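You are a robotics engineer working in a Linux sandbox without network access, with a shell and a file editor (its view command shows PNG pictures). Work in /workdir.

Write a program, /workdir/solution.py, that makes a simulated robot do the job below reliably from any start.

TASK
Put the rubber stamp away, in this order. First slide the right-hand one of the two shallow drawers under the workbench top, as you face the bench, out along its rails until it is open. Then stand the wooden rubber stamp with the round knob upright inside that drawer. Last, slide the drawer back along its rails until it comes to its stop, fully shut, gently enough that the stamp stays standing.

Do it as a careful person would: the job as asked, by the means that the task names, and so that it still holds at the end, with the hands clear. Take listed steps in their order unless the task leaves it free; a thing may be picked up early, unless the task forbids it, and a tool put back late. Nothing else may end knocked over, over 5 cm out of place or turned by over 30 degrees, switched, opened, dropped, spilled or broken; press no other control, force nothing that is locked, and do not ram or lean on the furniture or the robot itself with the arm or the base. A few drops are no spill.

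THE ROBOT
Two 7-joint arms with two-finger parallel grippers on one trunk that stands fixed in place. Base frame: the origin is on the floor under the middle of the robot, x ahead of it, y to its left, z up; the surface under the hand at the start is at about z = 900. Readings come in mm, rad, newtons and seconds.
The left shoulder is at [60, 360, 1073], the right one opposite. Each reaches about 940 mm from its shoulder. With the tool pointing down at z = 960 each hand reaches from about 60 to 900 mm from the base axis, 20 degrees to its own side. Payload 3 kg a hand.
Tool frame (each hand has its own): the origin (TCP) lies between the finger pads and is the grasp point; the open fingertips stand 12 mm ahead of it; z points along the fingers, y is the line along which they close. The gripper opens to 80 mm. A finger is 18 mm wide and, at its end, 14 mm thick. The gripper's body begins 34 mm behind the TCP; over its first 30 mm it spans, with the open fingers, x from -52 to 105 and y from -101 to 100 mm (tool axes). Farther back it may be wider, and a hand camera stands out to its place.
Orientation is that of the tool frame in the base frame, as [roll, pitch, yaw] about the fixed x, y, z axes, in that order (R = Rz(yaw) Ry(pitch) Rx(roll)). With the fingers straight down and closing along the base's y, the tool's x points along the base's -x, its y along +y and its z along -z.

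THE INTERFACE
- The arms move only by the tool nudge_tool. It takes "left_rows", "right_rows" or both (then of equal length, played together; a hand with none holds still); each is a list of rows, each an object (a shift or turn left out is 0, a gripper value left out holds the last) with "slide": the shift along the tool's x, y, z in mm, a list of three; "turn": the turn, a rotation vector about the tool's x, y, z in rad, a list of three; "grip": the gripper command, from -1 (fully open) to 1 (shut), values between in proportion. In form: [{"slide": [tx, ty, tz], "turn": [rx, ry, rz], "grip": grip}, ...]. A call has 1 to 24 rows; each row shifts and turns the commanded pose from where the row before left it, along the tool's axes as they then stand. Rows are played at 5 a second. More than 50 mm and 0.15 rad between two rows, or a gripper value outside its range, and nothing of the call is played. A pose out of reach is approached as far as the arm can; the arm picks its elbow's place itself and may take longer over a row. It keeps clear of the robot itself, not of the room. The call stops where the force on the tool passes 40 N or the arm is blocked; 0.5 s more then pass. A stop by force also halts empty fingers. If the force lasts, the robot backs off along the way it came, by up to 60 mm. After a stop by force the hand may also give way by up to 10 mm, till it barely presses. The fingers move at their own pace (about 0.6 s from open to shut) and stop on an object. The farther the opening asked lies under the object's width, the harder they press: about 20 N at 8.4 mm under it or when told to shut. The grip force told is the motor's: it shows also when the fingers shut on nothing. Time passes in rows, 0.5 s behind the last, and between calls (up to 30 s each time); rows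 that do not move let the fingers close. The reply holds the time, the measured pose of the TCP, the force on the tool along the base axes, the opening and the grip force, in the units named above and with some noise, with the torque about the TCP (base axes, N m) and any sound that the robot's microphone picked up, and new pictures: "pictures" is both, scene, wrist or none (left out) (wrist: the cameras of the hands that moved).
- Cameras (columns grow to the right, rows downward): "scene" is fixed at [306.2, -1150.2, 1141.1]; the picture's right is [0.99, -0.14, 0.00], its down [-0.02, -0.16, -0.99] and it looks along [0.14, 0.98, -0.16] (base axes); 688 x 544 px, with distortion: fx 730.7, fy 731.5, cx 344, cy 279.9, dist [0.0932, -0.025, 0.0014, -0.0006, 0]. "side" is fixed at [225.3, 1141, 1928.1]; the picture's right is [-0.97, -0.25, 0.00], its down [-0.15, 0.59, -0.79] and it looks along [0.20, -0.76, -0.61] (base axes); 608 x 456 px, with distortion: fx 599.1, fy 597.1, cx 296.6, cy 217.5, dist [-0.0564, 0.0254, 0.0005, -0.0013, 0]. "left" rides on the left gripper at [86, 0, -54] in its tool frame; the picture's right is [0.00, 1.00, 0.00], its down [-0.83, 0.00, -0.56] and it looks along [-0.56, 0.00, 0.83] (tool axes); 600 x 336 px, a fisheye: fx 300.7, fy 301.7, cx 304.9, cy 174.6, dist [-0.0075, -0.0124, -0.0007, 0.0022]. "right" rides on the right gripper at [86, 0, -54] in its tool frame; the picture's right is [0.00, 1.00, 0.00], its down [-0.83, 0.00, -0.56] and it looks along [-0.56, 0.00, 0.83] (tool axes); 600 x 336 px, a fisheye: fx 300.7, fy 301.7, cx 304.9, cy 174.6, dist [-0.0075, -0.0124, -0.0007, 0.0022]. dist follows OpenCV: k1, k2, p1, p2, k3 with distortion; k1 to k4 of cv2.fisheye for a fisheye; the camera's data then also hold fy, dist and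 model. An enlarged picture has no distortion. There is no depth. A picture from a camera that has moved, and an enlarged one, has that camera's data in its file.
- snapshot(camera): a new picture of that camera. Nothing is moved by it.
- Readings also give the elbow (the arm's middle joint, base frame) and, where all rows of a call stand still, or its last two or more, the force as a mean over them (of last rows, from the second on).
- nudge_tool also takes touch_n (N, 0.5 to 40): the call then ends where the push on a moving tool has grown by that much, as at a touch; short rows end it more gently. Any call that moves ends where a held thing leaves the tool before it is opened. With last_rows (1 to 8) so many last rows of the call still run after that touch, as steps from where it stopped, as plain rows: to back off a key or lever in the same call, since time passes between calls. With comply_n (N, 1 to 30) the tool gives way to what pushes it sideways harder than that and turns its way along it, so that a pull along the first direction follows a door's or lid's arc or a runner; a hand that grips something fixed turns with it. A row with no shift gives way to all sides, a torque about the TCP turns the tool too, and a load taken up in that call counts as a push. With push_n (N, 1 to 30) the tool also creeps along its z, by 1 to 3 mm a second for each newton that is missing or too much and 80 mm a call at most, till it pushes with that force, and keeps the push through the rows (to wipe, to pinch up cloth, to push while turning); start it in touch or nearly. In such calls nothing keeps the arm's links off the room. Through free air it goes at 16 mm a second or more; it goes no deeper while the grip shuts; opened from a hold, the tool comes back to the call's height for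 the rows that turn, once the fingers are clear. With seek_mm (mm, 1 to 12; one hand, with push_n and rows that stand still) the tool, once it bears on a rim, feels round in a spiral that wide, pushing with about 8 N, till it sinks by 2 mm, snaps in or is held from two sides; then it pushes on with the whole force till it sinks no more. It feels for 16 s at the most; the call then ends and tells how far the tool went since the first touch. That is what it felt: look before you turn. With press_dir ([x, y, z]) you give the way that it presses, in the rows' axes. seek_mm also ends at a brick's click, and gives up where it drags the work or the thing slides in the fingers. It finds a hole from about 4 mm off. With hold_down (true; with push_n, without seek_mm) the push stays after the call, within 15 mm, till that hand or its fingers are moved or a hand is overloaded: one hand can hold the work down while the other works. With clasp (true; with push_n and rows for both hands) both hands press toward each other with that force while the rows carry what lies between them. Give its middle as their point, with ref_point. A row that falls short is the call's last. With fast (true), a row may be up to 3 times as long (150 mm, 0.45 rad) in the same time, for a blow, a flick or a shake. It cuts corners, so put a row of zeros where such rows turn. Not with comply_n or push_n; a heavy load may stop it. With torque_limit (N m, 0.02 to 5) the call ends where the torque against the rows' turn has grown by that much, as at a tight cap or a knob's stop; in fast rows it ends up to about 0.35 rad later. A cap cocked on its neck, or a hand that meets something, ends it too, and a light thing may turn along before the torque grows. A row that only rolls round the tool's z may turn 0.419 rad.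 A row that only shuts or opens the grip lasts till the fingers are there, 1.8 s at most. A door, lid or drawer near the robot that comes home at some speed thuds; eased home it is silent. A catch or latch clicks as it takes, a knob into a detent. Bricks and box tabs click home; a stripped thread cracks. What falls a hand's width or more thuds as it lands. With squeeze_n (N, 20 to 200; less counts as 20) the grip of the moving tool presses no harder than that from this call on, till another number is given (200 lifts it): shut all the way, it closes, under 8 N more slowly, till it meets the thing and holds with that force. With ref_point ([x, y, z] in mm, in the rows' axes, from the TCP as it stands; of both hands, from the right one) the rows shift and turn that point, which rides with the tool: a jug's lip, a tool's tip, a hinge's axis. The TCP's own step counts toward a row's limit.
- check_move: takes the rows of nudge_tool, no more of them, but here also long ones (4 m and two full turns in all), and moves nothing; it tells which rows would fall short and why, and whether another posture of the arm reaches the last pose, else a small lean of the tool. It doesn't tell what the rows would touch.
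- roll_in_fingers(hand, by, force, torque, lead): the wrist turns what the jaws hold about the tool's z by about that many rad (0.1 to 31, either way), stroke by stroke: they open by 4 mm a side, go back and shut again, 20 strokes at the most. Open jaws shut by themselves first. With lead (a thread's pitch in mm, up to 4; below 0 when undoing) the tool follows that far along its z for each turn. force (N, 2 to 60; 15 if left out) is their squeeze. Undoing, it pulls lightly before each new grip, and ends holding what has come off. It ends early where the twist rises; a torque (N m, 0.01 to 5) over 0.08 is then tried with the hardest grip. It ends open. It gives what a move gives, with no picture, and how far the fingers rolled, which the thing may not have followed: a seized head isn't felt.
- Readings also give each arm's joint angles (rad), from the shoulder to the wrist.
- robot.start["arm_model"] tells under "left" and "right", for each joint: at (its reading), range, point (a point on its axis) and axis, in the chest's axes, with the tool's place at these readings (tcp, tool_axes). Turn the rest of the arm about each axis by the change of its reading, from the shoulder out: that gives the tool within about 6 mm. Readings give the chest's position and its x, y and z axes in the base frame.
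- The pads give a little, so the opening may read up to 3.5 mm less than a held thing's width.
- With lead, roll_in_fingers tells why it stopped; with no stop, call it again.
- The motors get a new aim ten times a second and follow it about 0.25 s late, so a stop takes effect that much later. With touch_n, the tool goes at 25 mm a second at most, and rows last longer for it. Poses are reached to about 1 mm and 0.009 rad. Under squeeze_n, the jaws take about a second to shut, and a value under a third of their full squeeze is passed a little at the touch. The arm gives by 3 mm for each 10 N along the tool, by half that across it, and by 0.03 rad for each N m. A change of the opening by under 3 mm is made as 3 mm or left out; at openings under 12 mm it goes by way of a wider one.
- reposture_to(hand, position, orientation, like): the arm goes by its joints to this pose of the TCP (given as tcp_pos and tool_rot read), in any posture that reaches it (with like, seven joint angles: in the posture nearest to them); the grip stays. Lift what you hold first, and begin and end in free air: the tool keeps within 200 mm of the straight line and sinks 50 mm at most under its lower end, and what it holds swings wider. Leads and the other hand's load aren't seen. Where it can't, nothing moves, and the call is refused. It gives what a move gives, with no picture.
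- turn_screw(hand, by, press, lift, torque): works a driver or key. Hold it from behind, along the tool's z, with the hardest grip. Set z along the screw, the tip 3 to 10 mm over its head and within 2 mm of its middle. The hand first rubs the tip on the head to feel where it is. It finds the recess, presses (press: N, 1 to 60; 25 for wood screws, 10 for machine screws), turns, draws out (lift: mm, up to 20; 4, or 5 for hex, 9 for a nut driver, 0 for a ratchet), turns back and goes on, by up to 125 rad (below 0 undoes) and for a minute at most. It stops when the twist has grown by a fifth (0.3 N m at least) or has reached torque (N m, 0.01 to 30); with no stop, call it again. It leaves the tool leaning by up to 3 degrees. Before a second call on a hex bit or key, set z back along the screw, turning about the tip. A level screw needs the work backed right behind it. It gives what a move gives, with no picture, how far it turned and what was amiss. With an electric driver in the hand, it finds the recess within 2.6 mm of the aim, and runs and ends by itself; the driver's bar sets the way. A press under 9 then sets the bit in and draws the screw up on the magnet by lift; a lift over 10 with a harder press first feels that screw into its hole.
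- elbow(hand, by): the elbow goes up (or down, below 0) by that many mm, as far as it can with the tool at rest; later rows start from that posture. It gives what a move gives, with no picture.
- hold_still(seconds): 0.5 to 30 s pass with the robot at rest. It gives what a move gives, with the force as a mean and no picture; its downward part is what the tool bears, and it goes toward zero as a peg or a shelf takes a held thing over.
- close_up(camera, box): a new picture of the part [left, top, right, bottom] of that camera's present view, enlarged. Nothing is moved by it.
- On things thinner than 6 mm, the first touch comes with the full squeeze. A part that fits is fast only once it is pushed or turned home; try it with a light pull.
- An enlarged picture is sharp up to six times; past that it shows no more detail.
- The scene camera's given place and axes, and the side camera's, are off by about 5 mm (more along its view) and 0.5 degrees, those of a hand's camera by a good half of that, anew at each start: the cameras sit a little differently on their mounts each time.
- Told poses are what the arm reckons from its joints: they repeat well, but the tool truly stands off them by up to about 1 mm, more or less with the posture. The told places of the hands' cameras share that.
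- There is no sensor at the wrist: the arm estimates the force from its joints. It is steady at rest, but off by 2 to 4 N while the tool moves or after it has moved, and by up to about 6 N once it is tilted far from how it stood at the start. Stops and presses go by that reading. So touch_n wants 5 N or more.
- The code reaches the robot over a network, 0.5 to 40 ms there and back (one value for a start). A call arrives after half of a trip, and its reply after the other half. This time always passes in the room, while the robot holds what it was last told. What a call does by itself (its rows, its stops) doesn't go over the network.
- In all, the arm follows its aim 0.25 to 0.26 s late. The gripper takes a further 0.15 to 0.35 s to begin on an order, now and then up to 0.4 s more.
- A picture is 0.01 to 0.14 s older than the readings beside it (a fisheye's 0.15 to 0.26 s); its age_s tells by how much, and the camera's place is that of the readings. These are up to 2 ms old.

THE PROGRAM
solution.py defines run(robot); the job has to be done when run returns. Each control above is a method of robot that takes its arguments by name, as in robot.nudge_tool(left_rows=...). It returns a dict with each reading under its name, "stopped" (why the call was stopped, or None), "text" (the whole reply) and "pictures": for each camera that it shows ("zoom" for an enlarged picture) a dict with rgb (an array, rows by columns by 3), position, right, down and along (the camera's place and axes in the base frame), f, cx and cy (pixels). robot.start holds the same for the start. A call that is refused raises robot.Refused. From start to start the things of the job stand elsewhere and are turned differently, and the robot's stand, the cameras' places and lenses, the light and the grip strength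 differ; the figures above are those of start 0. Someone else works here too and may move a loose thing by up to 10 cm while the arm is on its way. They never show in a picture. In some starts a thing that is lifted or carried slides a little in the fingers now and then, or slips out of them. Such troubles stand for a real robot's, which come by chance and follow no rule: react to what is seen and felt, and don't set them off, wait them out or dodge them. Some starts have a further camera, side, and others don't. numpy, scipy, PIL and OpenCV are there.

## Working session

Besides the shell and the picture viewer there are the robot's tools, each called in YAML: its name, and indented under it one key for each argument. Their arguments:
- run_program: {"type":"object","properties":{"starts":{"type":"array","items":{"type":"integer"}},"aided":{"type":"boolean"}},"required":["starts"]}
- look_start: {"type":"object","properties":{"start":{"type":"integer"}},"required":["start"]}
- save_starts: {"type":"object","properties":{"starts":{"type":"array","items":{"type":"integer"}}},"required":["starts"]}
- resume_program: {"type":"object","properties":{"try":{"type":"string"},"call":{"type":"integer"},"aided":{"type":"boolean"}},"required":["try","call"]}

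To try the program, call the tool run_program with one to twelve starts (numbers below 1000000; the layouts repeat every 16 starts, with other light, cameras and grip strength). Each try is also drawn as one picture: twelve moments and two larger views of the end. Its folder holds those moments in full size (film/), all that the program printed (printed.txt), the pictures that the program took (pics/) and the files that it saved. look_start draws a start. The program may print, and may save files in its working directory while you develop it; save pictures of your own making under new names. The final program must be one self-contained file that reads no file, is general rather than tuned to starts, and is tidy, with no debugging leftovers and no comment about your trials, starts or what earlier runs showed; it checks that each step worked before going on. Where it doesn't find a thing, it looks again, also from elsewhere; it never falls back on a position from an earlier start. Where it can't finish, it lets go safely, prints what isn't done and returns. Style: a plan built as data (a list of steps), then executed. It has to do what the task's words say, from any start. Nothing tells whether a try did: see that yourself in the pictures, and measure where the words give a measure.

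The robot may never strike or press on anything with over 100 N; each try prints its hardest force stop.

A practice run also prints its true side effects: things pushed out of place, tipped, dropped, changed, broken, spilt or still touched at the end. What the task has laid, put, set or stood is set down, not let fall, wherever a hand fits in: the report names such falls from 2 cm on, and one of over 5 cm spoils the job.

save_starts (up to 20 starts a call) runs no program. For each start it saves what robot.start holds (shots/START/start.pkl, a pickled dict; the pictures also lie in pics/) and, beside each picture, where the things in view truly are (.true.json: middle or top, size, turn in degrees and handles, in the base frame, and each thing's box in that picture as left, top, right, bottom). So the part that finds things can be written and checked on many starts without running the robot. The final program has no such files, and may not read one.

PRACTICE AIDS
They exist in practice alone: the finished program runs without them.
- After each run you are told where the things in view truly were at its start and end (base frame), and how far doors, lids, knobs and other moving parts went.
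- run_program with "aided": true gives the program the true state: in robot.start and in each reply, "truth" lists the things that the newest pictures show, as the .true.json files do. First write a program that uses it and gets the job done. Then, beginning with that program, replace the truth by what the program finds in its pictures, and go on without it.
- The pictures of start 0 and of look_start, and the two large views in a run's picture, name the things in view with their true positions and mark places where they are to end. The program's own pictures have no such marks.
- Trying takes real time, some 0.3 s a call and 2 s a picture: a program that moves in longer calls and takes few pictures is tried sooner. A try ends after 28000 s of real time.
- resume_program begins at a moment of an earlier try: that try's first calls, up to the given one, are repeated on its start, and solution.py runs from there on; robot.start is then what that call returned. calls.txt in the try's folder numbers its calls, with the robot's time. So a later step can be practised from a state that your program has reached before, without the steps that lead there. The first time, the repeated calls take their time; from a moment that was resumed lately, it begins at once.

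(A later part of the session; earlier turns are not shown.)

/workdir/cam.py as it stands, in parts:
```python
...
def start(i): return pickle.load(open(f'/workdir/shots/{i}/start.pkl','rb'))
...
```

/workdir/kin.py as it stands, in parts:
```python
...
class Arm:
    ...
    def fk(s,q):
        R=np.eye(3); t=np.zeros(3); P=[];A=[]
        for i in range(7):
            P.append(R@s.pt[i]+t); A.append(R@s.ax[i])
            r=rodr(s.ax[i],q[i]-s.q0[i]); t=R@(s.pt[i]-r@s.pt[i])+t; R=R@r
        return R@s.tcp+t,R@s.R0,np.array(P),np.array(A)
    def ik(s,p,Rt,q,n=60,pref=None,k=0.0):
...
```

```bash
cd /workdir; cat > lib0.py <<'E'
import numpy as np, pickle
from scipy.spatial.transform import Rotation as Rot
np.set_printoptions(precision=2,suppress=True,linewidth=200)
def Rz(a): return Rot.from_euler('z',a).as_matrix()
def handle_R(yaw,pitch,side=1):
    z=np.array([np.cos(pitch),0,-np.sin(pitch)]); x=np.array([0,side,0.]); y=np.cross(z,x)
    return Rz(yaw)@np.stack([x,y,z],1)
def down_R(yaw,tilt=0):
    z=np.array([np.sin(tilt),0,-np.cos(tilt)]); y=np.array([0,1.,0]); x=np.cross(y,z)
    return Rz(yaw)@np.stack([x,y,z],1)
class B:
    def __init__(s,robot):
        s.r=robot; s.last=robot.start
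    def pose(s,h): return np.array(s.last[h+'_tcp_pos']),Rot.from_euler('xyz',s.last[h+'_tool_rot']).as_matrix()
    def rep(s,h,tag=''):
        l=s.last
        print(tag,h,'t',l['clock'],'p',l[h+'_tcp_pos'],'r',l[h+'_tool_rot'],'F',l[h+'_contact_force'],'T',l[h+'_ft_torque'],'w',l[h+'_gripper_width'],'g',l[h+'_grasp_force'],'q',l[h+'_joint angles'],'el',l[h+'_elbow'],'STOP',l['stopped'])
        extra=[x for x in l['text'].split('\n') if not x.startswith(('left_','right_','clock','chest'))]
        if extra: print('    ',extra)
    def rows(s,h,way,step=45,turn=0.14):
        p,R=s.pose(h); out=[]
        for p1,R1 in way:
            p1=np.array(p1,float); R1=R if R1 is None else R1
            rv=Rot.from_matrix(R.T@R1).as_rotvec(); n=max(1,int(np.ceil(max(np.linalg.norm(p1-p)/step,np.linalg.norm(rv)/turn))))
            d=(p1-p)/n; dR=Rot.from_rotvec(rv/n).as_matrix()
            for i in range(n):
                out.append({'slide':(R.T@d).tolist(),'turn':(rv/n).tolist()}); R=R@dR
            p=p1
        return out
    def move(s,h,p,R=None,step=45,turn=0.14,tag='',grip=None,**kw):
        rows=s.rows(h,[(p,R)],step,turn)
        if grip is not None: rows[0]['grip']=grip
        for i in range(0,len(rows),24):
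            s.last=s.r.nudge_tool(**{h+'_rows':rows[i:i+24]},**kw)
            if s.last['stopped']: break
        s.rep(h,tag+' err%s'%(s.pose(h)[0]-p)); return s.last
    def grip(s,h,g,**kw):
        s.last=s.r.nudge_tool(**{h+'_rows':[{'grip':g},{},{}]},**kw); s.rep(h,'grip'); return s.last
    def snap(s,c):
        return s.r.snapshot(camera=c)
def tr(start,name):
    for t in start['truth']:
        if name in t['name']: return t
E
cat > body.py <<'E'
def run(robot):
    b=B(robot); print(robot.start['truth'])
    d=tr(robot.start,'drawer'); h=np.array(d['handles'][0]); out=np.array(d['axis']); out/=np.linalg.norm(out); yaw=np.arctan2(-out[1],-out[0])
    b.move('left',[400,480,1200])
    p,R=b.pose('right')
    b.move('right',h+out*170+[0,0,330],down_R(yaw),pictures='wrist')
    b.move('right',h+out*170+[0,0,150],handle_R(yaw,np.radians(45)),pictures='wrist')
    b.move('right',h+out*120,handle_R(yaw,0),pictures='wrist')
    b.move('right',h+out*40,handle_R(yaw,0),pictures='both')
    b.move('right',h,handle_R(yaw,0),step=10,touch_n=8,pictures='both')
    b.grip('right',1,pictures='both')
    b.move('right',h+out*10,step=3)
    b.move('right',h+out*60,step=10)
    b.move('right',h+out*110,step=10,pictures='both')
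    b.move('right',h+out*200,handle_R(yaw,np.radians(40)),step=10,turn=0.07,pictures='both')
    b.move('right',h+out*300,step=10)
    b.move('right',h+out*400,step=10,pictures='both')
    b.move('right',h+out*430,step=5,touch_n=10,pictures='both')
    b.snap('side')
    b.move('left',h+out*200+[0,120,250],down_R(yaw),pictures='wrist')
E
cat lib0.py body.py > solution.py
```

```text
(no output)
```

run_program:
  starts: [13]
  aided: true

```text
start 13: the program ran to its end; ended at 35 s after 17 calls; force stops 0; side effects: none; picture: runs/003_start13/film.png
truly, at the start (base frame, mm): right dispatch bench drawer middle [845.0, 41.0, 778.0], slid to 0.0 (shut 0.0, open 415.0); rubber stamp middle [917.0, 277.0, 939.0], turned -76.0 degrees; stock card middle [738.0, 250.0, 900.0], turned -85.0 degrees; stock card middle [748.0, 410.0, 900.0], turned -90.0 degrees; boxed bulb middle [778.0, 570.0, 957.0], turned -77.0 degrees
truly, at the end (base frame, mm): right dispatch bench drawer middle [845.0, 41.0, 778.0], slid to 0.0 (shut 0.0, open 415.0); rubber stamp middle [917.0, 277.0, 939.0], turned -76.0 degrees; stock card middle [738.0, 250.0, 900.0], turned -85.0 degrees; stock card middle [748.0, 410.0, 900.0], turned -90.0 degrees
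truly, parts that move: right dispatch bench drawer slides from 0 (shut) to 415 (open) mm: 0 at the start, 0 to 0 on the way, 0 at the end
ight t 19.8 p [620.3, 39.9, 803.8] r [1.651, -0.002, 1.581] F [2.7, 3.8, -2.8] T [-0.03, -0.35, -0.43] w 0.0 g 17.9 q [1.613, 1.723, -0.918, 1.478, 1.749, -0.578, 1.527] el [113.0, -53.0, 976.0] STOP None
     ["right joints allow a turn about the tool's z of: [0.524, -5.061]"]
 err[ 0.  -1.1  1.4] right t 20.9 p [604.0, 39.9, 799.4] r [1.656, 0.003, 1.583] F [2.8, 3.7, -2.1] T [-0.1, -0.27, -0.47] w 0.0 g 18.3 q [1.655, 1.716, -0.902, 1.525, 1.747, -0.583, 1.545] el [99.1, -49.9, 977.1] STOP None
     ["right joints allow a turn about the tool's z of: [0.0, 0.0]"]
 err[ 0.1  0.3 -1.1] right t 22.6 p [554.1, 41.3, 796.9] r [1.651, -0.002, 1.585] F [2.6, 4.9, -1.9] T [0.01, -0.23, -0.53] w 0.0 g 17.8 q [1.812, 1.723, -0.895, 1.642, 1.85, -0.569, 1.548] el [50.0, -49.0, 973.9] STOP None
     ["right joints allow a turn about the tool's z of: [0.524, -5.061]"]
 err[-0.1  0.4 -1. ] right t 25.9 p [463.9, 41.4, 797.0] r [2.26, 0.0, 1.567] F [0.0, 1.5, -1.4] T [-0.27, -0.19, -0.24] w 0.0 g 17.8 q [1.787, 1.042, -0.644, 2.028, 1.733, -0.333, 1.271] el [43.0, -50.0, 1175.0] STOP None
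     ["right joints allow a turn about the tool's z of: [1.745, -4.887]"]
 err[-0.1 -0.9  0.8] right t 28.4 p [363.9, 40.1, 798.8] r [2.26, -0.002, 1.569] F [1.6, 1.1, -2.3] T [-0.13, -0.04, -0.09] w 0.0 g 18.3 q [1.957, 0.96, -0.578, 2.138, 1.904, -0.442, 1.236] el [-11.0, -66.0, 1197.2] STOP None
     ["right joints allow a turn about the tool's z of: [1.745, -4.887]"]
 err[-0.2 -0.2  0.7] right t 30.9 p [263.8, 40.8, 798.7] r [2.26, -0.002, 1.567] F [0.0, 2.7, -1.7] T [-0.3, -0.15, -0.29] w 0.0 g 18.5 q [2.15, 0.939, -0.553, 2.131, 2.215, -0.539, 1.082] el [-66.0, -88.0, 1202.9] STOP None
     ["right joints allow a turn about the tool's z of: [0.175, -4.712]"]
 err[8.2 0.3 0.8] right t 32.5 p [242.2, 41.3, 798.8] r [2.26, 0.0, 1.569] F [1.8, 2.5, -1.8] T [-0.2, -0.05, -0.23] w 0.0 g 18.3 q [2.164, 0.923, -0.522, 2.129, 2.234, -0.578, 1.087] el [-71.0, -92.1, 1206.0] STOP None
     ["right hand out of reach, approached as far as the arm can: row 5 (row 5: the arm would meet the robot's body; short by 4.0 mm and 0.0 rad)", "right joints allow a turn about the tool's z of: [0.0, -4.712]"]
 err[-0.9 -0.9 -0.2] left t 34.8 p [463.1, 160.1, 1047.8] r [3.142, 0.002, -3.14] F [-0.6, -0.2, -1.4] T [-0.06, -0.09, -0.18] w 80.0 g 0.1 q [0.14, -0.279, 0.309, 2.424, 0.099, 0.986, 0.384] el [45.1, 337.1, 1398.1] STOP None
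     ["left joints allow a turn about the tool's z of: [4.189, -1.745]"]
```

```bash
cd /workdir; head -c 6500 runs/003_start13/printed.txt | tail -n +2; ls runs/003_start13/*; cat runs/003_start13/calls.txt | cut -c1-200
```

```text
 err[-0.2  1.  -0.7] left t 1.6 p [399.8, 481.0, 1199.3] r [-3.138, 0.005, 3.142] F [0.5, -1.0, -0.1] T [0.07, 0.01, -0.16] w 80.0 g 0.1 q [-0.096, -0.646, -0.185, 2.339, -0.108, 1.438, -0.23] el [-66.0, 362.9, 1374.0] STOP None
     ["left joints allow a turn about the tool's z of: [4.363, -3.491]"]
 err[0.3 0.5 0.5] right t 2.7 p [494.3, 41.5, 1128.5] r [-3.14, 0.002, 3.14] F [-0.6, -1.2, 0.5] T [0.17, 0.03, -0.01] w 80.0 g 0.0 q [0.565, 0.101, 0.19, 1.794, -0.023, 1.25, 0.764] el [147.0, -287.0, 1379.0] STOP None
     ["right joints allow a turn about the tool's z of: [1.222, -4.363]"]
 err[ 0.5  0.2 -0.4] right t 8.1 p [494.5, 41.2, 947.6] r [2.358, -0.002, 1.571] F [1.3, 1.7, -0.2] T [-0.1, 0.16, -0.2] w 80.0 g 0.1 q [2.244, 1.18, -1.34, 2.265, 1.281, 0.372, 1.724] el [-64.2, -76.0, 1176.0] STOP None
     ["right joints allow a turn about the tool's z of: [0.349, -6.283]"]
 err[-3.4 -1.3 10.5] right t 9.9 p [540.6, 39.7, 808.5] r [1.625, 0.0, 1.572] F [2.4, 4.6, -1.9] T [-0.07, -0.23, -0.48] w 80.0 g 0.0 q [1.855, 1.717, -0.908, 1.667, 1.922, -0.583, 1.496] el [37.0, -49.1, 976.1] STOP None
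     ['right hand out of reach, approached as far as the arm can: row 6 (row 6: joint 2, 6 at its end (1 is at the shoulder); short by 11.0 mm and 0.052 rad)', "right joints allow a turn about the tool's z of: [0.524, -5.061]"]
 err[-73.6  -1.2  10.6] right t 10.6 p [550.4, 39.8, 808.6] r [1.627, 0.0, 1.581] F [1.1, 3.2, -4.1] T [0.03, -0.48, -0.41] w 80.0 g 0.1 q [1.845, 1.738, -0.925, 1.66, 1.902, -0.56, 1.522] el [41.0, -49.9, 972.1] STOP None
     ['right hand out of reach, approached as far as the arm can: row 1 (row 1: joint 2, 6 at its end (1 is at the shoulder); short by 32.0 mm and 0.035 rad)', "right joints allow a turn about the tool's z of: [0.524, -5.061]"]
 err[-95.   -1.7  10.7] right t 12.1 p [569.0, 39.3, 808.7] r [1.625, 0.0, 1.581] F [2.3, 3.8, -1.9] T [-0.05, -0.32, -0.43] w 80.0 g 0.0 q [1.784, 1.733, -0.923, 1.621, 1.843, -0.572, 1.543] el [60.0, -48.9, 972.9] STOP None
     ['right hand out of reach, approached as far as the arm can: row 3 (row 3: joint 2, 6 at its end (1 is at the shoulder); short by 10.0 mm and 0.017 rad)', "right joints allow a turn about the tool's z of: [0.524, -5.236]"]
grip right t 14.2 p [569.1, 39.3, 809.2] r [1.632, -0.003, 1.581] F [1.2, 4.6, -3.5] T [-0.08, -0.41, -0.51] w 0.0 g 17.5 q [1.787, 1.73, -0.925, 1.63, 1.841, -0.562, 1.55] el [58.8, -49.1, 973.8] STOP None
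     ["right joints allow a turn about the tool's z of: [0.524, -5.236]"]
 err[-33.7  -1.1   5.8] right t 19.8 p [620.3, 39.9, 803.8] r [1.651, -0.002, 1.581] F [2.7, 3.8, -2.8] T [-0.03, -0.35, -0.43] w 0.0 g 17.9 q [1.613, 1.723, -0.918, 1.478, 1.749, -0.578, 1.527] el [113.0, -53.0, 976.0] STOP None
     ["right joints allow a turn about the tool's z of: [0.524, -5.061]"]
 err[ 0.  -1.1  1.4] right t 20.9 p [604.0, 39.9, 799.4] r [1.656, 0.003, 1.583] F [2.8, 3.7, -2.1] T [-0.1, -0.27, -0.47] w 0.0 g 18.3 q [1.655, 1.716, -0.902, 1.525, 1.747, -0.583, 1.545] el [99.1, -49.9, 977.1] STOP None
     ["right joints allow a turn about the tool's z of: [0.0, 0.0]"]
 err[ 0.1  0.3 -1.1] right t 22.6 p [554.1, 41.3, 796.9] r [1.651, -0.002, 1.585] F [2.6, 4.9, -1.9] T [0.01, -0.23, -0.53] w 0.0 g 17.8 q [1.812, 1.723, -0.895, 1.642, 1.85, -0.569, 1.548] el [50.0, -49.0, 973.9] STOP None
     ["right joints allow a turn about the tool's z of: [0.524, -5.061]"]
 err[-0.1  0.4 -1. ] right t 25.9 p [463.9, 41.4, 797.0] r [2.26, 0.0, 1.567] F [0.0, 1.5, -1.4] T [-0.27, -0.19, -0.24] w 0.0 g 17.8 q [1.787, 1.042, -0.644, 2.028, 1.733, -0.333, 1.271] el [43.0, -50.0, 1175.0] STOP None
     ["right joints allow a turn about the tool's z of: [1.745, -4.887]"]
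 err[-0.1 -0.9  0.8] right t 28.4 p [363.9, 40.1, 798.8] r [2.26, -0.002, 1.569] F [1.6, 1.1, -2.3] T [-0.13, -0.04, -0.09] w 0.0 g 18.3 q [1.957, 0.96, -0.578, 2.138, 1.904, -0.442, 1.236] el [-11.0, -66.0, 1197.2] STOP None
     ["right joints allow a turn about the tool's z of: [1.745, -4.887]"]
 err[-0.2 -0.2  0.7] right t 30.9 p [263.8, 40.8, 798.7] r [2.26, -0.002, 1.567] F [0.0, 2.7, -1.7] T [-0.3, -0.15, -0.29] w 0.0 g 18.5 q [2.15, 0.939, -0.553, 2.131, 2.215, -0.539, 1.082] el [-66.0, -88.0, 1202.9] STOP None
     ["right joints allow a turn about the tool's z of: [0.175, -4.712]"]
 err[8.2 0.3 0.8] right t 32.5 p [242.2, 41.3, 798.8] r [2.26, 0.0, 1.569] F [1.8, 2.5, -1.8] T [-0.2, -0.05, -0.23] w 0.0 g 18.3 q [2.164, 0.923, -0.522, 2.129, 2.234, -0.578, 1.087] el [-71.0, -92.1, 1206.0] STOP None
     ["right hand out of reach, approached as far as the arm can: row 5 (row 5: the arm would meet the robot's body; short by 4.0 mm and 0.0 rad)", "right joints allow a turn about the tool's z of: [0.0, -4.712]"]
 err[-0.9 -0.9 -0.2] left t 34.8 p [463.1, 160.1, 1047.8] r [3.142, 0.002, -3.14] F [-0.6, -0.2, -1.4] T [-0.06, -0.09, -0.18] w 80.0 g 0.1 q [0.14, -0.279, 0.309, 2.424, 0.099, 0.986, 0.384] el [45.1, 337.1, 1398.1] STOP None
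     ["left joints allow a turn about the tool's z of: [4.189, -1.745]"]
runs/003_start13/calls.txt
runs/003_start13/film.png
runs/003_start13/printed.txt
runs/003_start13/solution.py

runs/003_start13/film:
00_0s.png
01_8s.png
02_11s.png
03_12s.png
04_14s.png
05_20s.png
06_20s.png
07_23s.png
08_26s.png
09_31s.png
10_32s.png
11_35s.png

runs/003_start13/pics:
000_left.json
000_left.png
000_right.json
000_right.png
000_scene.json
000_scene.png
000_side.json
000_side.png
002_right.json
002_right.png
003_right.json
003_right.png
005_right.json
005_right.png
006_right.json
006_right.png
006_scene.json
006_scene.png
007_right.json
007_right.png
007_scene.json
007_scene.png
008_right.json
008_right.png
008_scene.json
008_scene.png
013_right.json
013_right.png
013_scene.json
013_scene.png
014_right.json
014_right.png
014_scene.json
014_scene.png
016_right.json
016_right.png
016_scene.json
016_scene.png
017_right.json
017_right.png
017_scene.json
017_scene.png
018_side.json
018_side.png
019_left.json
019_left.png
1 1.6 s nudge_tool
2 2.7 s nudge_tool
3 8.1 s nudge_tool
4 9.9 s nudge_tool
5 10.6 s nudge_tool
6 12.1 s nudge_tool
7 14.2 s nudge_tool
8 17.6 s nudge_tool
9 19.8 s nudge_tool
10 20.9 s nudge_tool
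11 22.6 s nudge_tool
12 25.9 s nudge_tool
13 28.4 s nudge_tool
14 30.9 s nudge_tool
15 32.5 s nudge_tool
16 32.5 s snapshot
17 34.8 s nudge_tool
```

View /workdir/runs/003_start13/film.png

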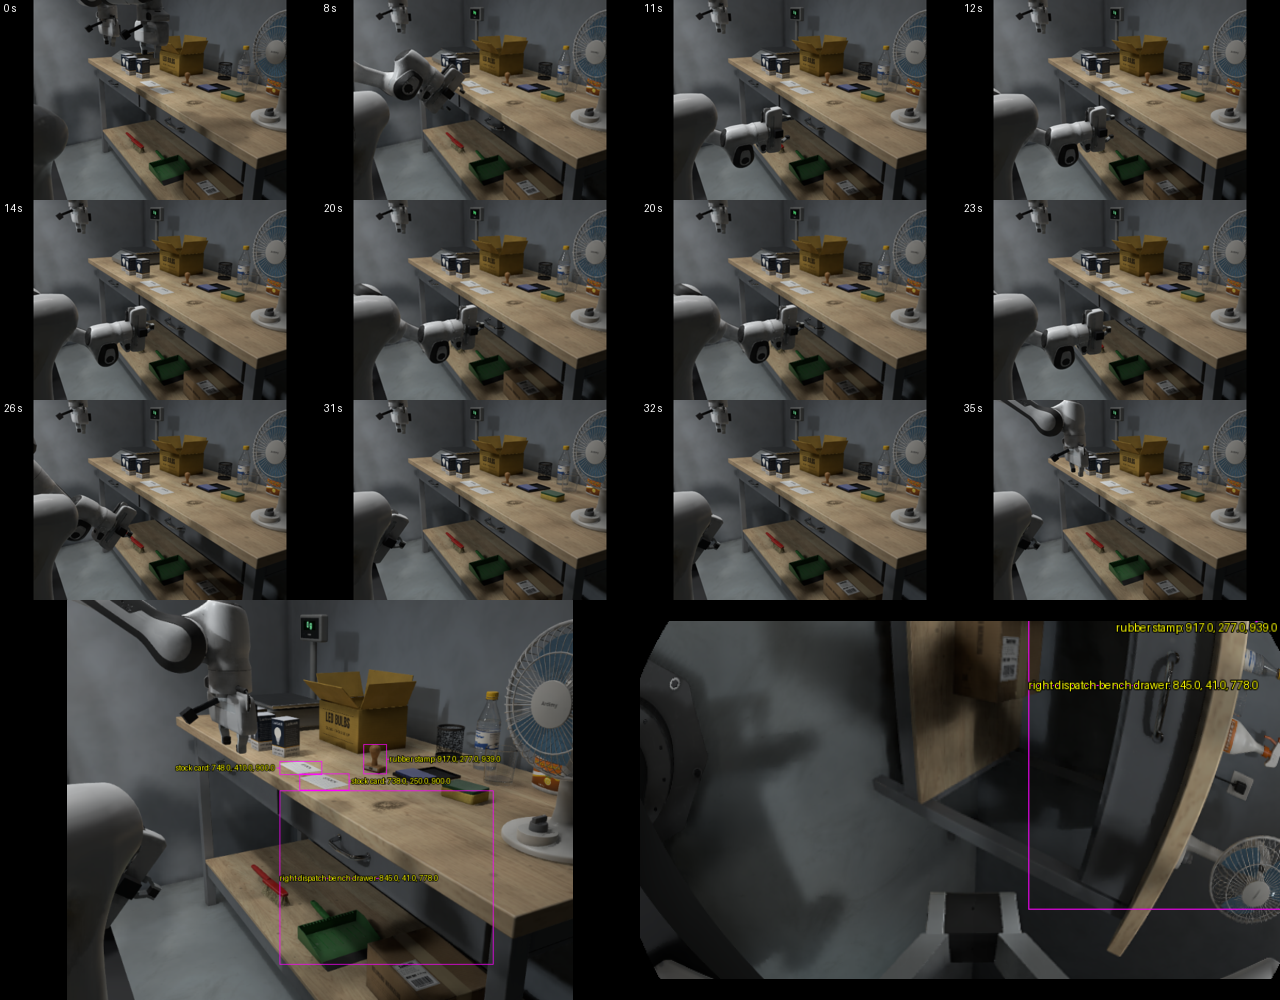

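```bash
cd /workdir; cat > t2.py <<'E'
from kin import *; from cam import *; from lib0 import down_R
s=start(0); a=Arm(s,'right')
for name,h,yaw,L in (('6',(564,141,798),0,415),('13',(664,41,798),0,415),('12',(714,-9,798),0,415),('15',(534,-405,798),-np.pi/4,300)):
    h=np.array(h,float); out=-np.array([np.cos(yaw),np.sin(yaw),0])
    q,e1,e2=a.ik(h,handle_R(yaw,0,1),[1.1,1,-0.5,1.8,-2,1,-1.6],n=200,k=0.15)
    for d in range(0,L+1,50):
        pit=np.radians(np.clip((d-100)/100,0,1)*48)
        q,e1,e2=a.ik(h+out*d,handle_R(yaw,pit,1),q,n=100,k=0.1)
        x,R,P,A=a.fk(q); print(name,d,q,'%.1f'%e1,'elbow',P[3].round(),'wrist',P[5].round(),'margin %.2f'%np.minimum(q-a.lim[:,0],a.lim[:,1]-q).min())
p=start(15)['pictures']['scene']; print('pole',hit(p,[[615,395]],2,740), hit(p,[[310,360],[310,388]],2,740))
E
python3 t2.py
sed -n '1,/^def handle_R/p' kin.py | head -n -1 > kin_core.py
cat > body.py <<'E'
def run(robot):
    b=B(robot); a=Arm(robot.start,'right')
    d=tr(robot.start,'drawer'); h=np.array(d['handles'][0]); out=np.array(d['axis']); out/=np.linalg.norm(out); yaw=np.arctan2(-out[1],-out[0])
    b.move('left',[400,480,1200])
    b.move('right',h+out*170+[0,0,330],down_R(yaw))
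    p=h+out*140+[0,0,150]; R=handle_R(yaw,np.radians(30))
    q,e1,e2=a.ik(p,R,[1.1,1,-0.5,1.8,-2,1,-1.6],n=200,k=0.15); print(q)
    b.last=robot.reposture_to(hand='right',position=p.tolist(),orientation=Rot.from_matrix(R).as_euler('xyz').tolist(),like=q.tolist()); b.rep('right','repost')
    b.move('right',h+out*120,handle_R(yaw,0),pictures='wrist')
    b.move('right',h+out*40,handle_R(yaw,0),pictures='both')
    b.move('right',h,handle_R(yaw,0),step=10,touch_n=8,pictures='both')
    b.grip('right',1,pictures='both')
    b.move('right',h+out*10,step=3)
    b.move('right',h+out*60,step=10)
    b.move('right',h+out*110,step=10,pictures='both')
    b.move('right',h+out*200,handle_R(yaw,np.radians(45)),step=10,turn=0.07,pictures='both')
    b.move('right',h+out*300,step=10)
    b.move('right',h+out*400,step=10,pictures='both')
    b.move('right',h+out*430,step=5,touch_n=10,pictures='both')
    b.snap('side')
    b.move('left',h+out*200+[0,120,250],down_R(yaw),pictures='wrist')
E
cat kin_core.py lib0.py body.py > solution.py
```

```text
6 0 [ 1.38  1.04 -0.44  1.69 -1.82  1.07 -1.88] 0.0 elbow [ 153.  -62. 1168.] wrist [357. 114. 882.] margin 0.69
6 50 [ 1.42  0.97 -0.37  1.79 -1.81  1.16 -1.87] 0.0 elbow [ 135.  -63. 1187.] wrist [307. 115. 882.] margin 0.75
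6 100 [ 1.43  0.91 -0.28  1.88 -1.79  1.26 -1.87] 0.0 elbow [ 123.  -67. 1203.] wrist [257. 115. 882.] margin 0.81
6 150 [ 1.29  0.69 -0.13  2.02 -1.7   0.96 -2.04] 0.0 elbow [ 144. -110. 1265.] wrist [257. 101. 954.] margin 1.02
6 200 [ 1.03  0.56  0.1   2.1  -1.46  0.7  -2.32] 0.0 elbow [ 176. -151. 1296.] wrist [273.  81. 995.] margin 0.94
6 250 [ 1.02  0.54  0.21  2.15 -1.46  0.78 -2.26] 0.0 elbow [ 167. -154. 1303.] wrist [226.  85. 997.] margin 0.88
6 300 [ 1.02  0.52  0.31  2.2  -1.43  0.86 -2.21] 0.0 elbow [ 158. -154. 1307.] wrist [178.  89. 999.] margin 0.84
6 350 [ 1.03  0.53  0.41  2.22 -1.4   0.94 -2.16] 0.0 elbow [ 148. -151. 1308.] wrist [ 130.   92. 1001.] margin 0.82
6 400 [ 1.05  0.54  0.5   2.23 -1.36  1.01 -2.11] 0.0 elbow [ 138. -146. 1307.] wrist [  82.   96. 1002.] margin 0.81
13 0 [ 1.28  1.09 -0.6   1.7  -2.01  0.91 -1.68] 0.0 elbow [ 194.  -75. 1158.] wrist [457.  31. 886.] margin 0.63
13 50 [ 1.35  1.01 -0.56  1.85 -2.    1.   -1.67] 0.0 elbow [ 170.  -72. 1181.] wrist [407.  32. 886.] margin 0.72
13 100 [ 1.39  0.93 -0.5   1.97 -1.98  1.09 -1.67] 0.0 elbow [ 152.  -75. 1203.] wrist [357.  32. 886.] margin 0.80
13 150 [ 1.25  0.67 -0.37  2.11 -1.97  0.76 -1.86] 0.0 elbow [ 170. -126. 1273.] wrist [359.  16. 959.] margin 0.89
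13 200 [ 1.    0.52 -0.18  2.18 -1.71  0.45 -2.25] 0.0 elbow [ 196. -176. 1306.] wrist [377. -14. 998.] margin 0.86
13 250 [ 0.97  0.46 -0.06  2.28 -1.71  0.55 -2.19] 0.0 elbow [ 184. -186. 1320.] wrist [ 329.  -10. 1000.] margin 0.76
13 300 [ 0.96  0.41  0.05  2.36 -1.69  0.63 -2.14] 0.0 elbow [ 172. -192. 1330.] wrist [ 281.   -6. 1002.] margin 0.67
13 350 [ 0.95  0.38  0.17  2.43 -1.64  0.7  -2.09] 0.0 elbow [ 160. -196. 1337.] wrist [ 232.   -3. 1003.] margin 0.60
13 400 [ 0.94  0.36  0.3   2.49 -1.58  0.78 -2.05] 0.0 elbow [ 149. -197. 1342.] wrist [ 184.    0. 1004.] margin 0.55
12 0 [ 1.2   1.14 -0.66  1.66 -2.11  0.85 -1.59] 0.0 elbow [ 222.  -86. 1146.] wrist [507. -11. 886.] margin 0.59
12 50 [ 1.28  1.06 -0.63  1.82 -2.11  0.93 -1.57] 0.0 elbow [ 195.  -79. 1170.] wrist [457.  -9. 886.] margin 0.67
12 100 [ 1.34  0.98 -0.59  1.97 -2.09  1.02 -1.56] 0.0 elbow [ 172.  -77. 1193.] wrist [407.  -8. 886.] margin 0.75
12 150 [ 1.17  0.69 -0.44  2.09 -2.14  0.69 -1.77] 0.0 elbow [ 192. -135. 1269.] wrist [410. -26. 961.] margin 0.73
12 200 [ 0.91  0.54 -0.24  2.15 -1.87  0.36 -2.19] 0.0 elbow [ 217. -191. 1304.] wrist [ 429.  -60. 1000.] margin 0.88
12 250 [ 0.88  0.46 -0.13  2.28 -1.88  0.46 -2.14] 0.0 elbow [ 203. -202. 1320.] wrist [ 381.  -57. 1002.] margin 0.76
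12 300 [ 0.89  0.39 -0.04  2.39 -1.86  0.54 -2.09] 0.0 elbow [ 187. -209. 1333.] wrist [ 332.  -53. 1003.] margin 0.65
12 350 [ 0.9   0.34  0.05  2.48 -1.82  0.61 -2.05] 0.0 elbow [ 172. -214. 1343.] wrist [ 284.  -50. 1004.] margin 0.56
12 400 [ 0.9   0.3   0.16  2.56 -1.76  0.68 -2.01] 0.0 elbow [ 157. -217. 1350.] wrist [ 235.  -46. 1005.] margin 0.48
15 0 [ 1.01  0.84 -0.62  2.44 -1.82  1.15 -1.43] 0.0 elbow [ 249. -148. 1235.] wrist [ 396. -250.  885.] margin 0.60
15 50 [ 1.05  0.77 -0.52  2.51 -1.73  1.23 -1.46] 0.0 elbow [ 231. -145. 1250.] wrist [ 359. -216.  886.] margin 0.53
15 100 [ 1.05  0.71 -0.39  2.55 -1.63  1.32 -1.48] 0.0 elbow [ 218. -146. 1263.] wrist [ 323. -182.  886.] margin 0.49
15 150 [ 0.95  0.39 -0.35  2.69 -1.7   1.01 -1.64] 0.0 elbow [ 195. -220. 1335.] wrist [ 315. -195.  963.] margin 0.34
15 200 [ 0.77  0.19 -0.3   2.77 -1.65  0.64 -1.86] 0.0 elbow [ 175. -282. 1369.] wrist [ 321. -228. 1008.] margin 0.27
15 250 [ 0.76  0.16 -0.12  2.8  -1.51  0.71 -1.84] 0.0 elbow [ 163. -276. 1371.] wrist [ 287. -192. 1009.] margin 0.24
15 300 [ 0.74  0.16  0.08  2.8  -1.36  0.77 -1.83] 0.0 elbow [ 153. -267. 1372.] wrist [ 253. -156. 1009.] margin 0.23
pole [[-164.39  -15.77  740.  ]] [[ 166.59 -508.77  740.  ]
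 [ 253.49 -392.74  740.  ]]
```

run_program:
  starts: [13]
  aided: true

```text
start 13: the program ran to its end; ended at 31 s after 16 calls; force stops 0; side effects: bench drawer2 is still touched; picture: runs/004_start13/film.png
truly, at the start (base frame, mm): right dispatch bench drawer middle [845.0, 41.0, 778.0], slid to 0.0 (shut 0.0, open 415.0); rubber stamp middle [917.0, 277.0, 939.0], turned -76.0 degrees; stock card middle [738.0, 250.0, 900.0], turned -85.0 degrees; stock card middle [748.0, 410.0, 900.0], turned -90.0 degrees; boxed bulb middle [778.0, 570.0, 957.0], turned -77.0 degrees
truly, at the end (base frame, mm): right dispatch bench drawer middle [430.0, 41.0, 778.0], slid to 415.0 (shut 0.0, open 415.0); rubber stamp middle [917.0, 277.0, 939.0], turned -76.0 degrees; right dispatch bench drawer inside top [532.0, 41.0, 747.0], turned -90.0 degrees; stock card middle [738.0, 250.0, 900.0], turned -85.0 degrees; stock card middle [748.0, 410.0, 900.0], turned -90.0 degrees
truly, parts that move: right dispatch bench drawer slides from 0 (shut) to 415 (open) mm: 0 at the start, 0 to 415 on the way, 415 at the end; ink pad lid turns from 0 (shut) to 180 (open) degrees: 180 at the start, 180 to 180 on the way, 180 at the end; desk fan speed dial turns from 0 (shut) to 120 (open) degrees: 0 at the start, 0 to 0 on the way, 0 at the end
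] STOP None
     ["right joints allow a turn about the tool's z of: [4.363, -1.92]"]
 err[-5.3  0.1  0.5] right t 17.3 p [598.7, 41.1, 798.5] r [1.573, 0.0, 1.573] F [7.7, 7.1, -0.7] T [0.04, -0.34, -0.61] w 11.3 g 23.0 q [1.019, 0.876, -0.176, 1.918, -2.178, 1.25, -1.78] el [226.9, -116.1, 1213.0] STOP None
     ["right joints allow a turn about the tool's z of: [4.363, -1.92]"]
 err[-0.2  0.1  0.4] right t 18.8 p [553.8, 41.1, 798.4] r [1.573, 0.0, 1.573] F [7.1, 3.9, -0.7] T [0.03, -0.44, -0.57] w 11.3 g 22.7 q [1.073, 0.829, -0.15, 2.021, -2.129, 1.314, -1.761] el [208.0, -112.9, 1226.0] STOP None
     ["right joints allow a turn about the tool's z of: [4.363, -1.92]"]
 err[0.7 0.5 2.9] right t 21.8 p [464.7, 41.5, 800.9] r [2.346, -0.007, 1.564] F [9.7, 3.7, 6.8] T [0.17, -0.07, -0.41] w 11.7 g 23.0 q [0.881, 0.511, -0.031, 2.187, -1.796, 0.572, -2.18] el [206.0, -187.1, 1308.0] STOP None
     ["right joints allow a turn about the tool's z of: [4.189, -1.396]"]
 err[-1.   0.5  2.8] right t 24.5 p [363.0, 41.5, 800.8] r [2.351, -0.009, 1.562] F [8.4, 2.8, 11.9] T [-0.01, 0.0, -0.41] w 11.7 g 23.4 q [0.984, 0.408, 0.058, 2.37, -1.719, 0.686, -2.082] el [167.0, -190.0, 1330.1] STOP None
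     ["right joints allow a turn about the tool's z of: [4.189, -1.571]"]
 err[0.4 0.5 2.8] right t 27.0 p [264.4, 41.5, 800.8] r [2.349, -0.012, 1.56] F [6.3, 2.0, 21.0] T [0.19, -0.15, -0.31] w 11.7 g 23.1 q [1.094, 0.349, 0.175, 2.485, -1.58, 0.801, -2.0] el [131.9, -190.1, 1341.9] STOP None
     ["right joints allow a turn about the tool's z of: [4.014, -1.571]"]
 err[12.1  0.7  2.8] right t 28.9 p [246.1, 41.7, 800.8] r [2.344, -0.016, 1.557] F [1.3, 1.7, -1.0] T [0.01, -0.16, -0.11] w 11.7 g 23.3 q [1.117, 0.344, 0.201, 2.499, -1.548, 0.827, -1.981] el [124.9, -188.9, 1343.0] STOP stopped in row 7 (right hand): the force on the tool changed by as much as was asked; the commanded pose now lies on the row's line, as far along as the tool got
     ["right joints allow a turn about the tool's z of: [4.014, -1.571]", "stopped in row 7 (right hand): the force on the tool changed by as much as was asked; the commanded pose now lies on the row's line, as far along as the tool got"]
 err[-0.5 -0.6 -0.4] left t 31.2 p [463.5, 160.4, 1047.6] r [3.142, 0.002, -3.14] F [1.0, 0.0, -1.3] T [-0.09, 0.21, -0.14] w 80.0 g 0.0 q [0.14, -0.278, 0.309, 2.424, 0.099, 0.984, 0.384] el [46.0, 337.0, 1397.8] STOP None
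     ["left joints allow a turn about the tool's z of: [4.189, -1.745]"]
```

```bash
cd /workdir; grep -v "joints allow" runs/004_start13/printed.txt | head -14; ls runs/004_start13/pics/*.png
```

```text
 err[-0.2  1.  -0.7] left t 1.6 p [399.8, 481.0, 1199.3] r [-3.138, 0.005, 3.142] F [0.5, -1.0, -0.1] T [0.07, 0.01, -0.16] w 80.0 g 0.1 q [-0.096, -0.646, -0.185, 2.339, -0.108, 1.438, -0.23] el [-66.0, 362.9, 1374.0] STOP None
 err[0.3 0.5 0.5] right t 2.7 p [494.3, 41.5, 1128.5] r [-3.14, 0.002, 3.14] F [-0.6, -1.2, 0.5] T [0.17, 0.03, -0.01] w 80.0 g 0.0 q [0.565, 0.101, 0.19, 1.794, -0.023, 1.25, 0.764] el [147.0, -287.0, 1379.0] STOP None
[ 0.97  0.27 -0.15  2.21 -1.79  0.68 -2.33]
repost right t 7.6 p [523.8, 41.0, 948.3] r [2.098, -0.001, 1.571] F [1.2, 2.4, -2.1] T [-0.12, -0.13, -0.24] w 80.0 g 0.0 q [0.93, 0.264, -0.115, 2.21, -1.794, 0.682, -2.334] el [164.1, -236.0, 1357.1] STOP None
 err[0.2 0.3 0. ] right t 9.0 p [544.2, 41.3, 798.0] r [1.567, 0.0, 1.575] F [2.8, 4.2, -3.0] T [0.03, -0.49, -0.38] w 80.0 g 0.0 q [1.068, 0.822, -0.126, 2.042, -2.129, 1.344, -1.759] el [206.8, -113.2, 1228.0] STOP None
 err[ 0.  -0.9 -0.4] right t 10.0 p [624.0, 40.1, 797.6] r [1.566, 0.0, 1.566] F [3.0, 3.5, -3.3] T [-0.01, -0.44, -0.44] w 80.0 g 0.0 q [0.983, 0.909, -0.178, 1.85, -2.199, 1.225, -1.794] el [239.0, -119.1, 1202.9] STOP None
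 err[0.7 0.  0.1] right t 12.2 p [664.7, 41.0, 798.1] r [1.576, 0.003, 1.565] F [0.9, 4.4, -3.0] T [0.05, -0.38, -0.54] w 80.0 g 0.0 q [0.932, 0.96, -0.197, 1.731, -2.225, 1.147, -1.826] el [254.9, -124.9, 1188.1] STOP None
grip right t 14.3 p [664.6, 41.2, 798.3] r [1.576, 0.002, 1.573] F [1.4, 4.7, -3.3] T [0.06, -0.46, -0.44] w 11.3 g 23.0 q [0.934, 0.958, -0.199, 1.733, -2.234, 1.145, -1.82] el [254.9, -124.9, 1188.1] STOP None
 err[7.9 0.  0.2] right t 15.6 p [661.9, 41.0, 798.2] r [1.573, 0.002, 1.571] F [21.7, 10.1, -2.1] T [-0.02, -0.21, -0.57] w 11.3 g 22.9 q [0.939, 0.955, -0.199, 1.742, -2.229, 1.152, -1.817] el [253.1, -124.0, 1189.0] STOP None
 err[-5.3  0.1  0.5] right t 17.3 p [598.7, 41.1, 798.5] r [1.573, 0.0, 1.573] F [7.7, 7.1, -0.7] T [0.04, -0.34, -0.61] w 11.3 g 23.0 q [1.019, 0.876, -0.176, 1.918, -2.178, 1.25, -1.78] el [226.9, -116.1, 1213.0] STOP None
 err[-0.2  0.1  0.4] right t 18.8 p [553.8, 41.1, 798.4] r [1.573, 0.0, 1.573] F [7.1, 3.9, -0.7] T [0.03, -0.44, -0.57] w 11.3 g 22.7 q [1.073, 0.829, -0.15, 2.021, -2.129, 1.314, -1.761] el [208.0, -112.9, 1226.0] STOP None
 err[0.7 0.5 2.9] right t 21.8 p [464.7, 41.5, 800.9] r [2.346, -0.007, 1.564] F [9.7, 3.7, 6.8] T [0.17, -0.07, -0.41] w 11.7 g 23.0 q [0.881, 0.511, -0.031, 2.187, -1.796, 0.572, -2.18] el [206.0, -187.1, 1308.0] STOP None
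 err[-1.   0.5  2.8] right t 24.5 p [363.0, 41.5, 800.8] r [2.351, -0.009, 1.562] F [8.4, 2.8, 11.9] T [-0.01, 0.0, -0.41] w 11.7 g 23.4 q [0.984, 0.408, 0.058, 2.37, -1.719, 0.686, -2.082] el [167.0, -190.0, 1330.1] STOP None
 err[0.4 0.5 2.8] right t 27.0 p [264.4, 41.5, 800.8] r [2.349, -0.012, 1.56] F [6.3, 2.0, 21.0] T [0.19, -0.15, -0.31] w 11.7 g 23.1 q [1.094, 0.349, 0.175, 2.485, -1.58, 0.801, -2.0] el [131.9, -190.1, 1341.9] STOP None
runs/004_start13/pics/000_left.png
runs/004_start13/pics/000_right.png
runs/004_start13/pics/000_scene.png
runs/004_start13/pics/000_side.png
runs/004_start13/pics/005_right.png
runs/004_start13/pics/006_right.png
runs/004_start13/pics/006_scene.png
runs/004_start13/pics/007_right.png
runs/004_start13/pics/007_scene.png
runs/004_start13/pics/008_right.png
runs/004_start13/pics/008_scene.png
runs/004_start13/pics/011_right.png
runs/004_start13/pics/011_scene.png
runs/004_start13/pics/012_right.png
runs/004_start13/pics/012_scene.png
runs/004_start13/pics/014_right.png
runs/004_start13/pics/014_scene.png
runs/004_start13/pics/015_right.png
runs/004_start13/pics/015_scene.png
runs/004_start13/pics/016_side.png
runs/004_start13/pics/017_left.png
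```

View /workdir/runs/004_start13/film.png

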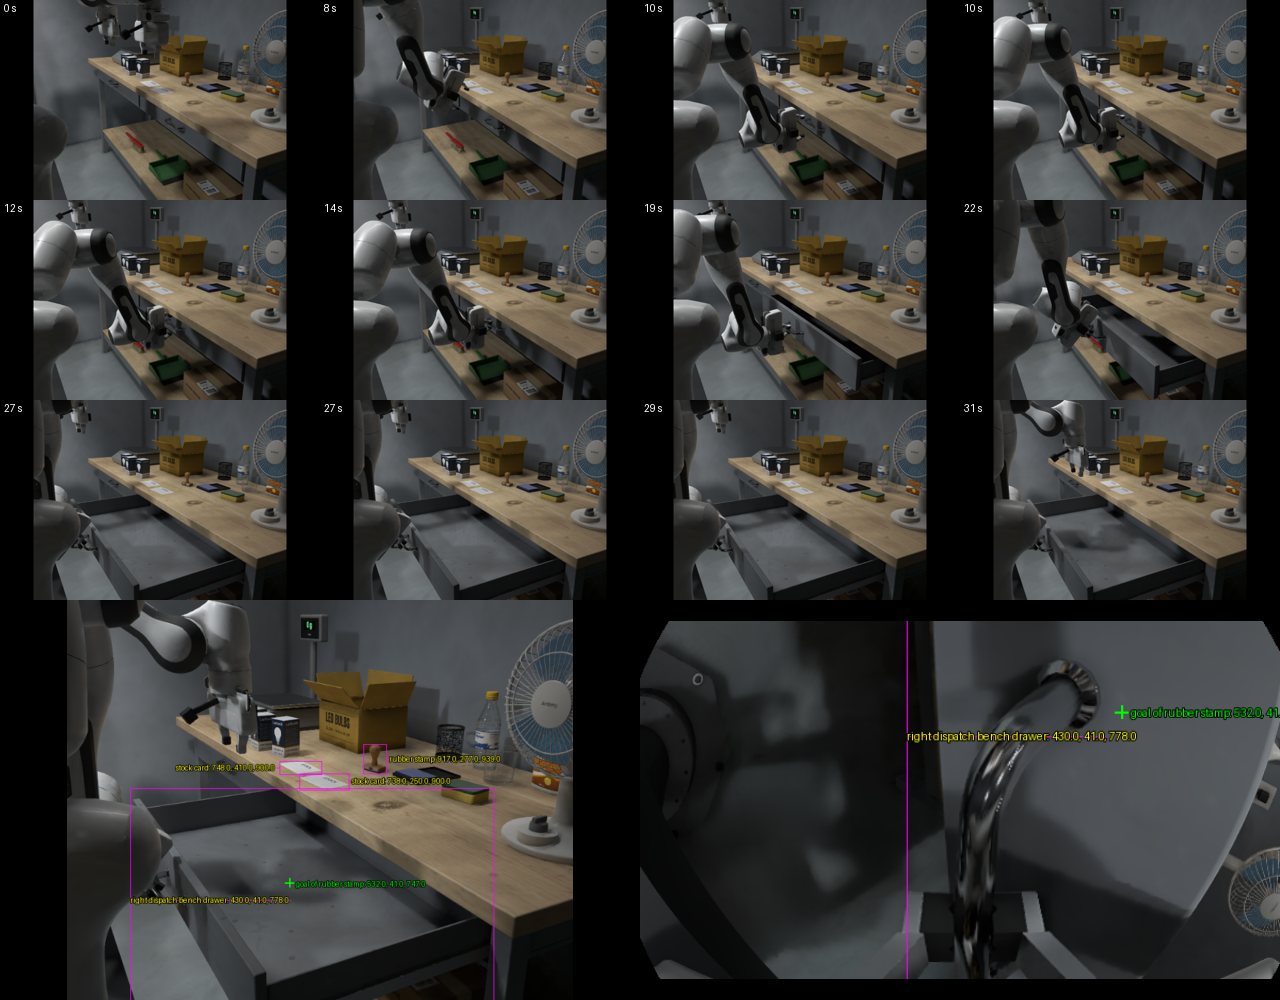

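```bash
cd /workdir; cat > sheet.py <<'E'
import sys,cv2,numpy as np
out=sys.argv[1]; n=int(sys.argv[2]); g=float(sys.argv[3]); fs=sys.argv[4:]
ims=[]
for f in fs:
    im=cv2.imread(f); im=(255*(im/255.)**g).astype(np.uint8)
    cv2.putText(im,'/'.join(f.replace('/pics','').split('/')[-2:]),(5,14),0,0.45,(0,255,255),1); ims.append(im)
H=max(i.shape[0] for i in ims); W=max(i.shape[1] for i in ims)
ims=[cv2.copyMakeBorder(i,0,H-i.shape[0],0,W-i.shape[1],0) for i in ims]
while len(ims)%n: ims.append(ims[0]*0)
cv2.imwrite(out,np.vstack([np.hstack(ims[i:i+n]) for i in range(0,len(ims),n)]))
E
r=runs/004_start13/pics; python3 sheet.py v/a.jpg 3 0.7 runs/003_start13/pics/002_right.png runs/003_start13/pics/003_right.png $r/005_right.png $r/006_right.png $r/007_right.png $r/008_right.png $r/012_right.png $r/015_right.png $r/017_left.png
```

```text
(no output)
```

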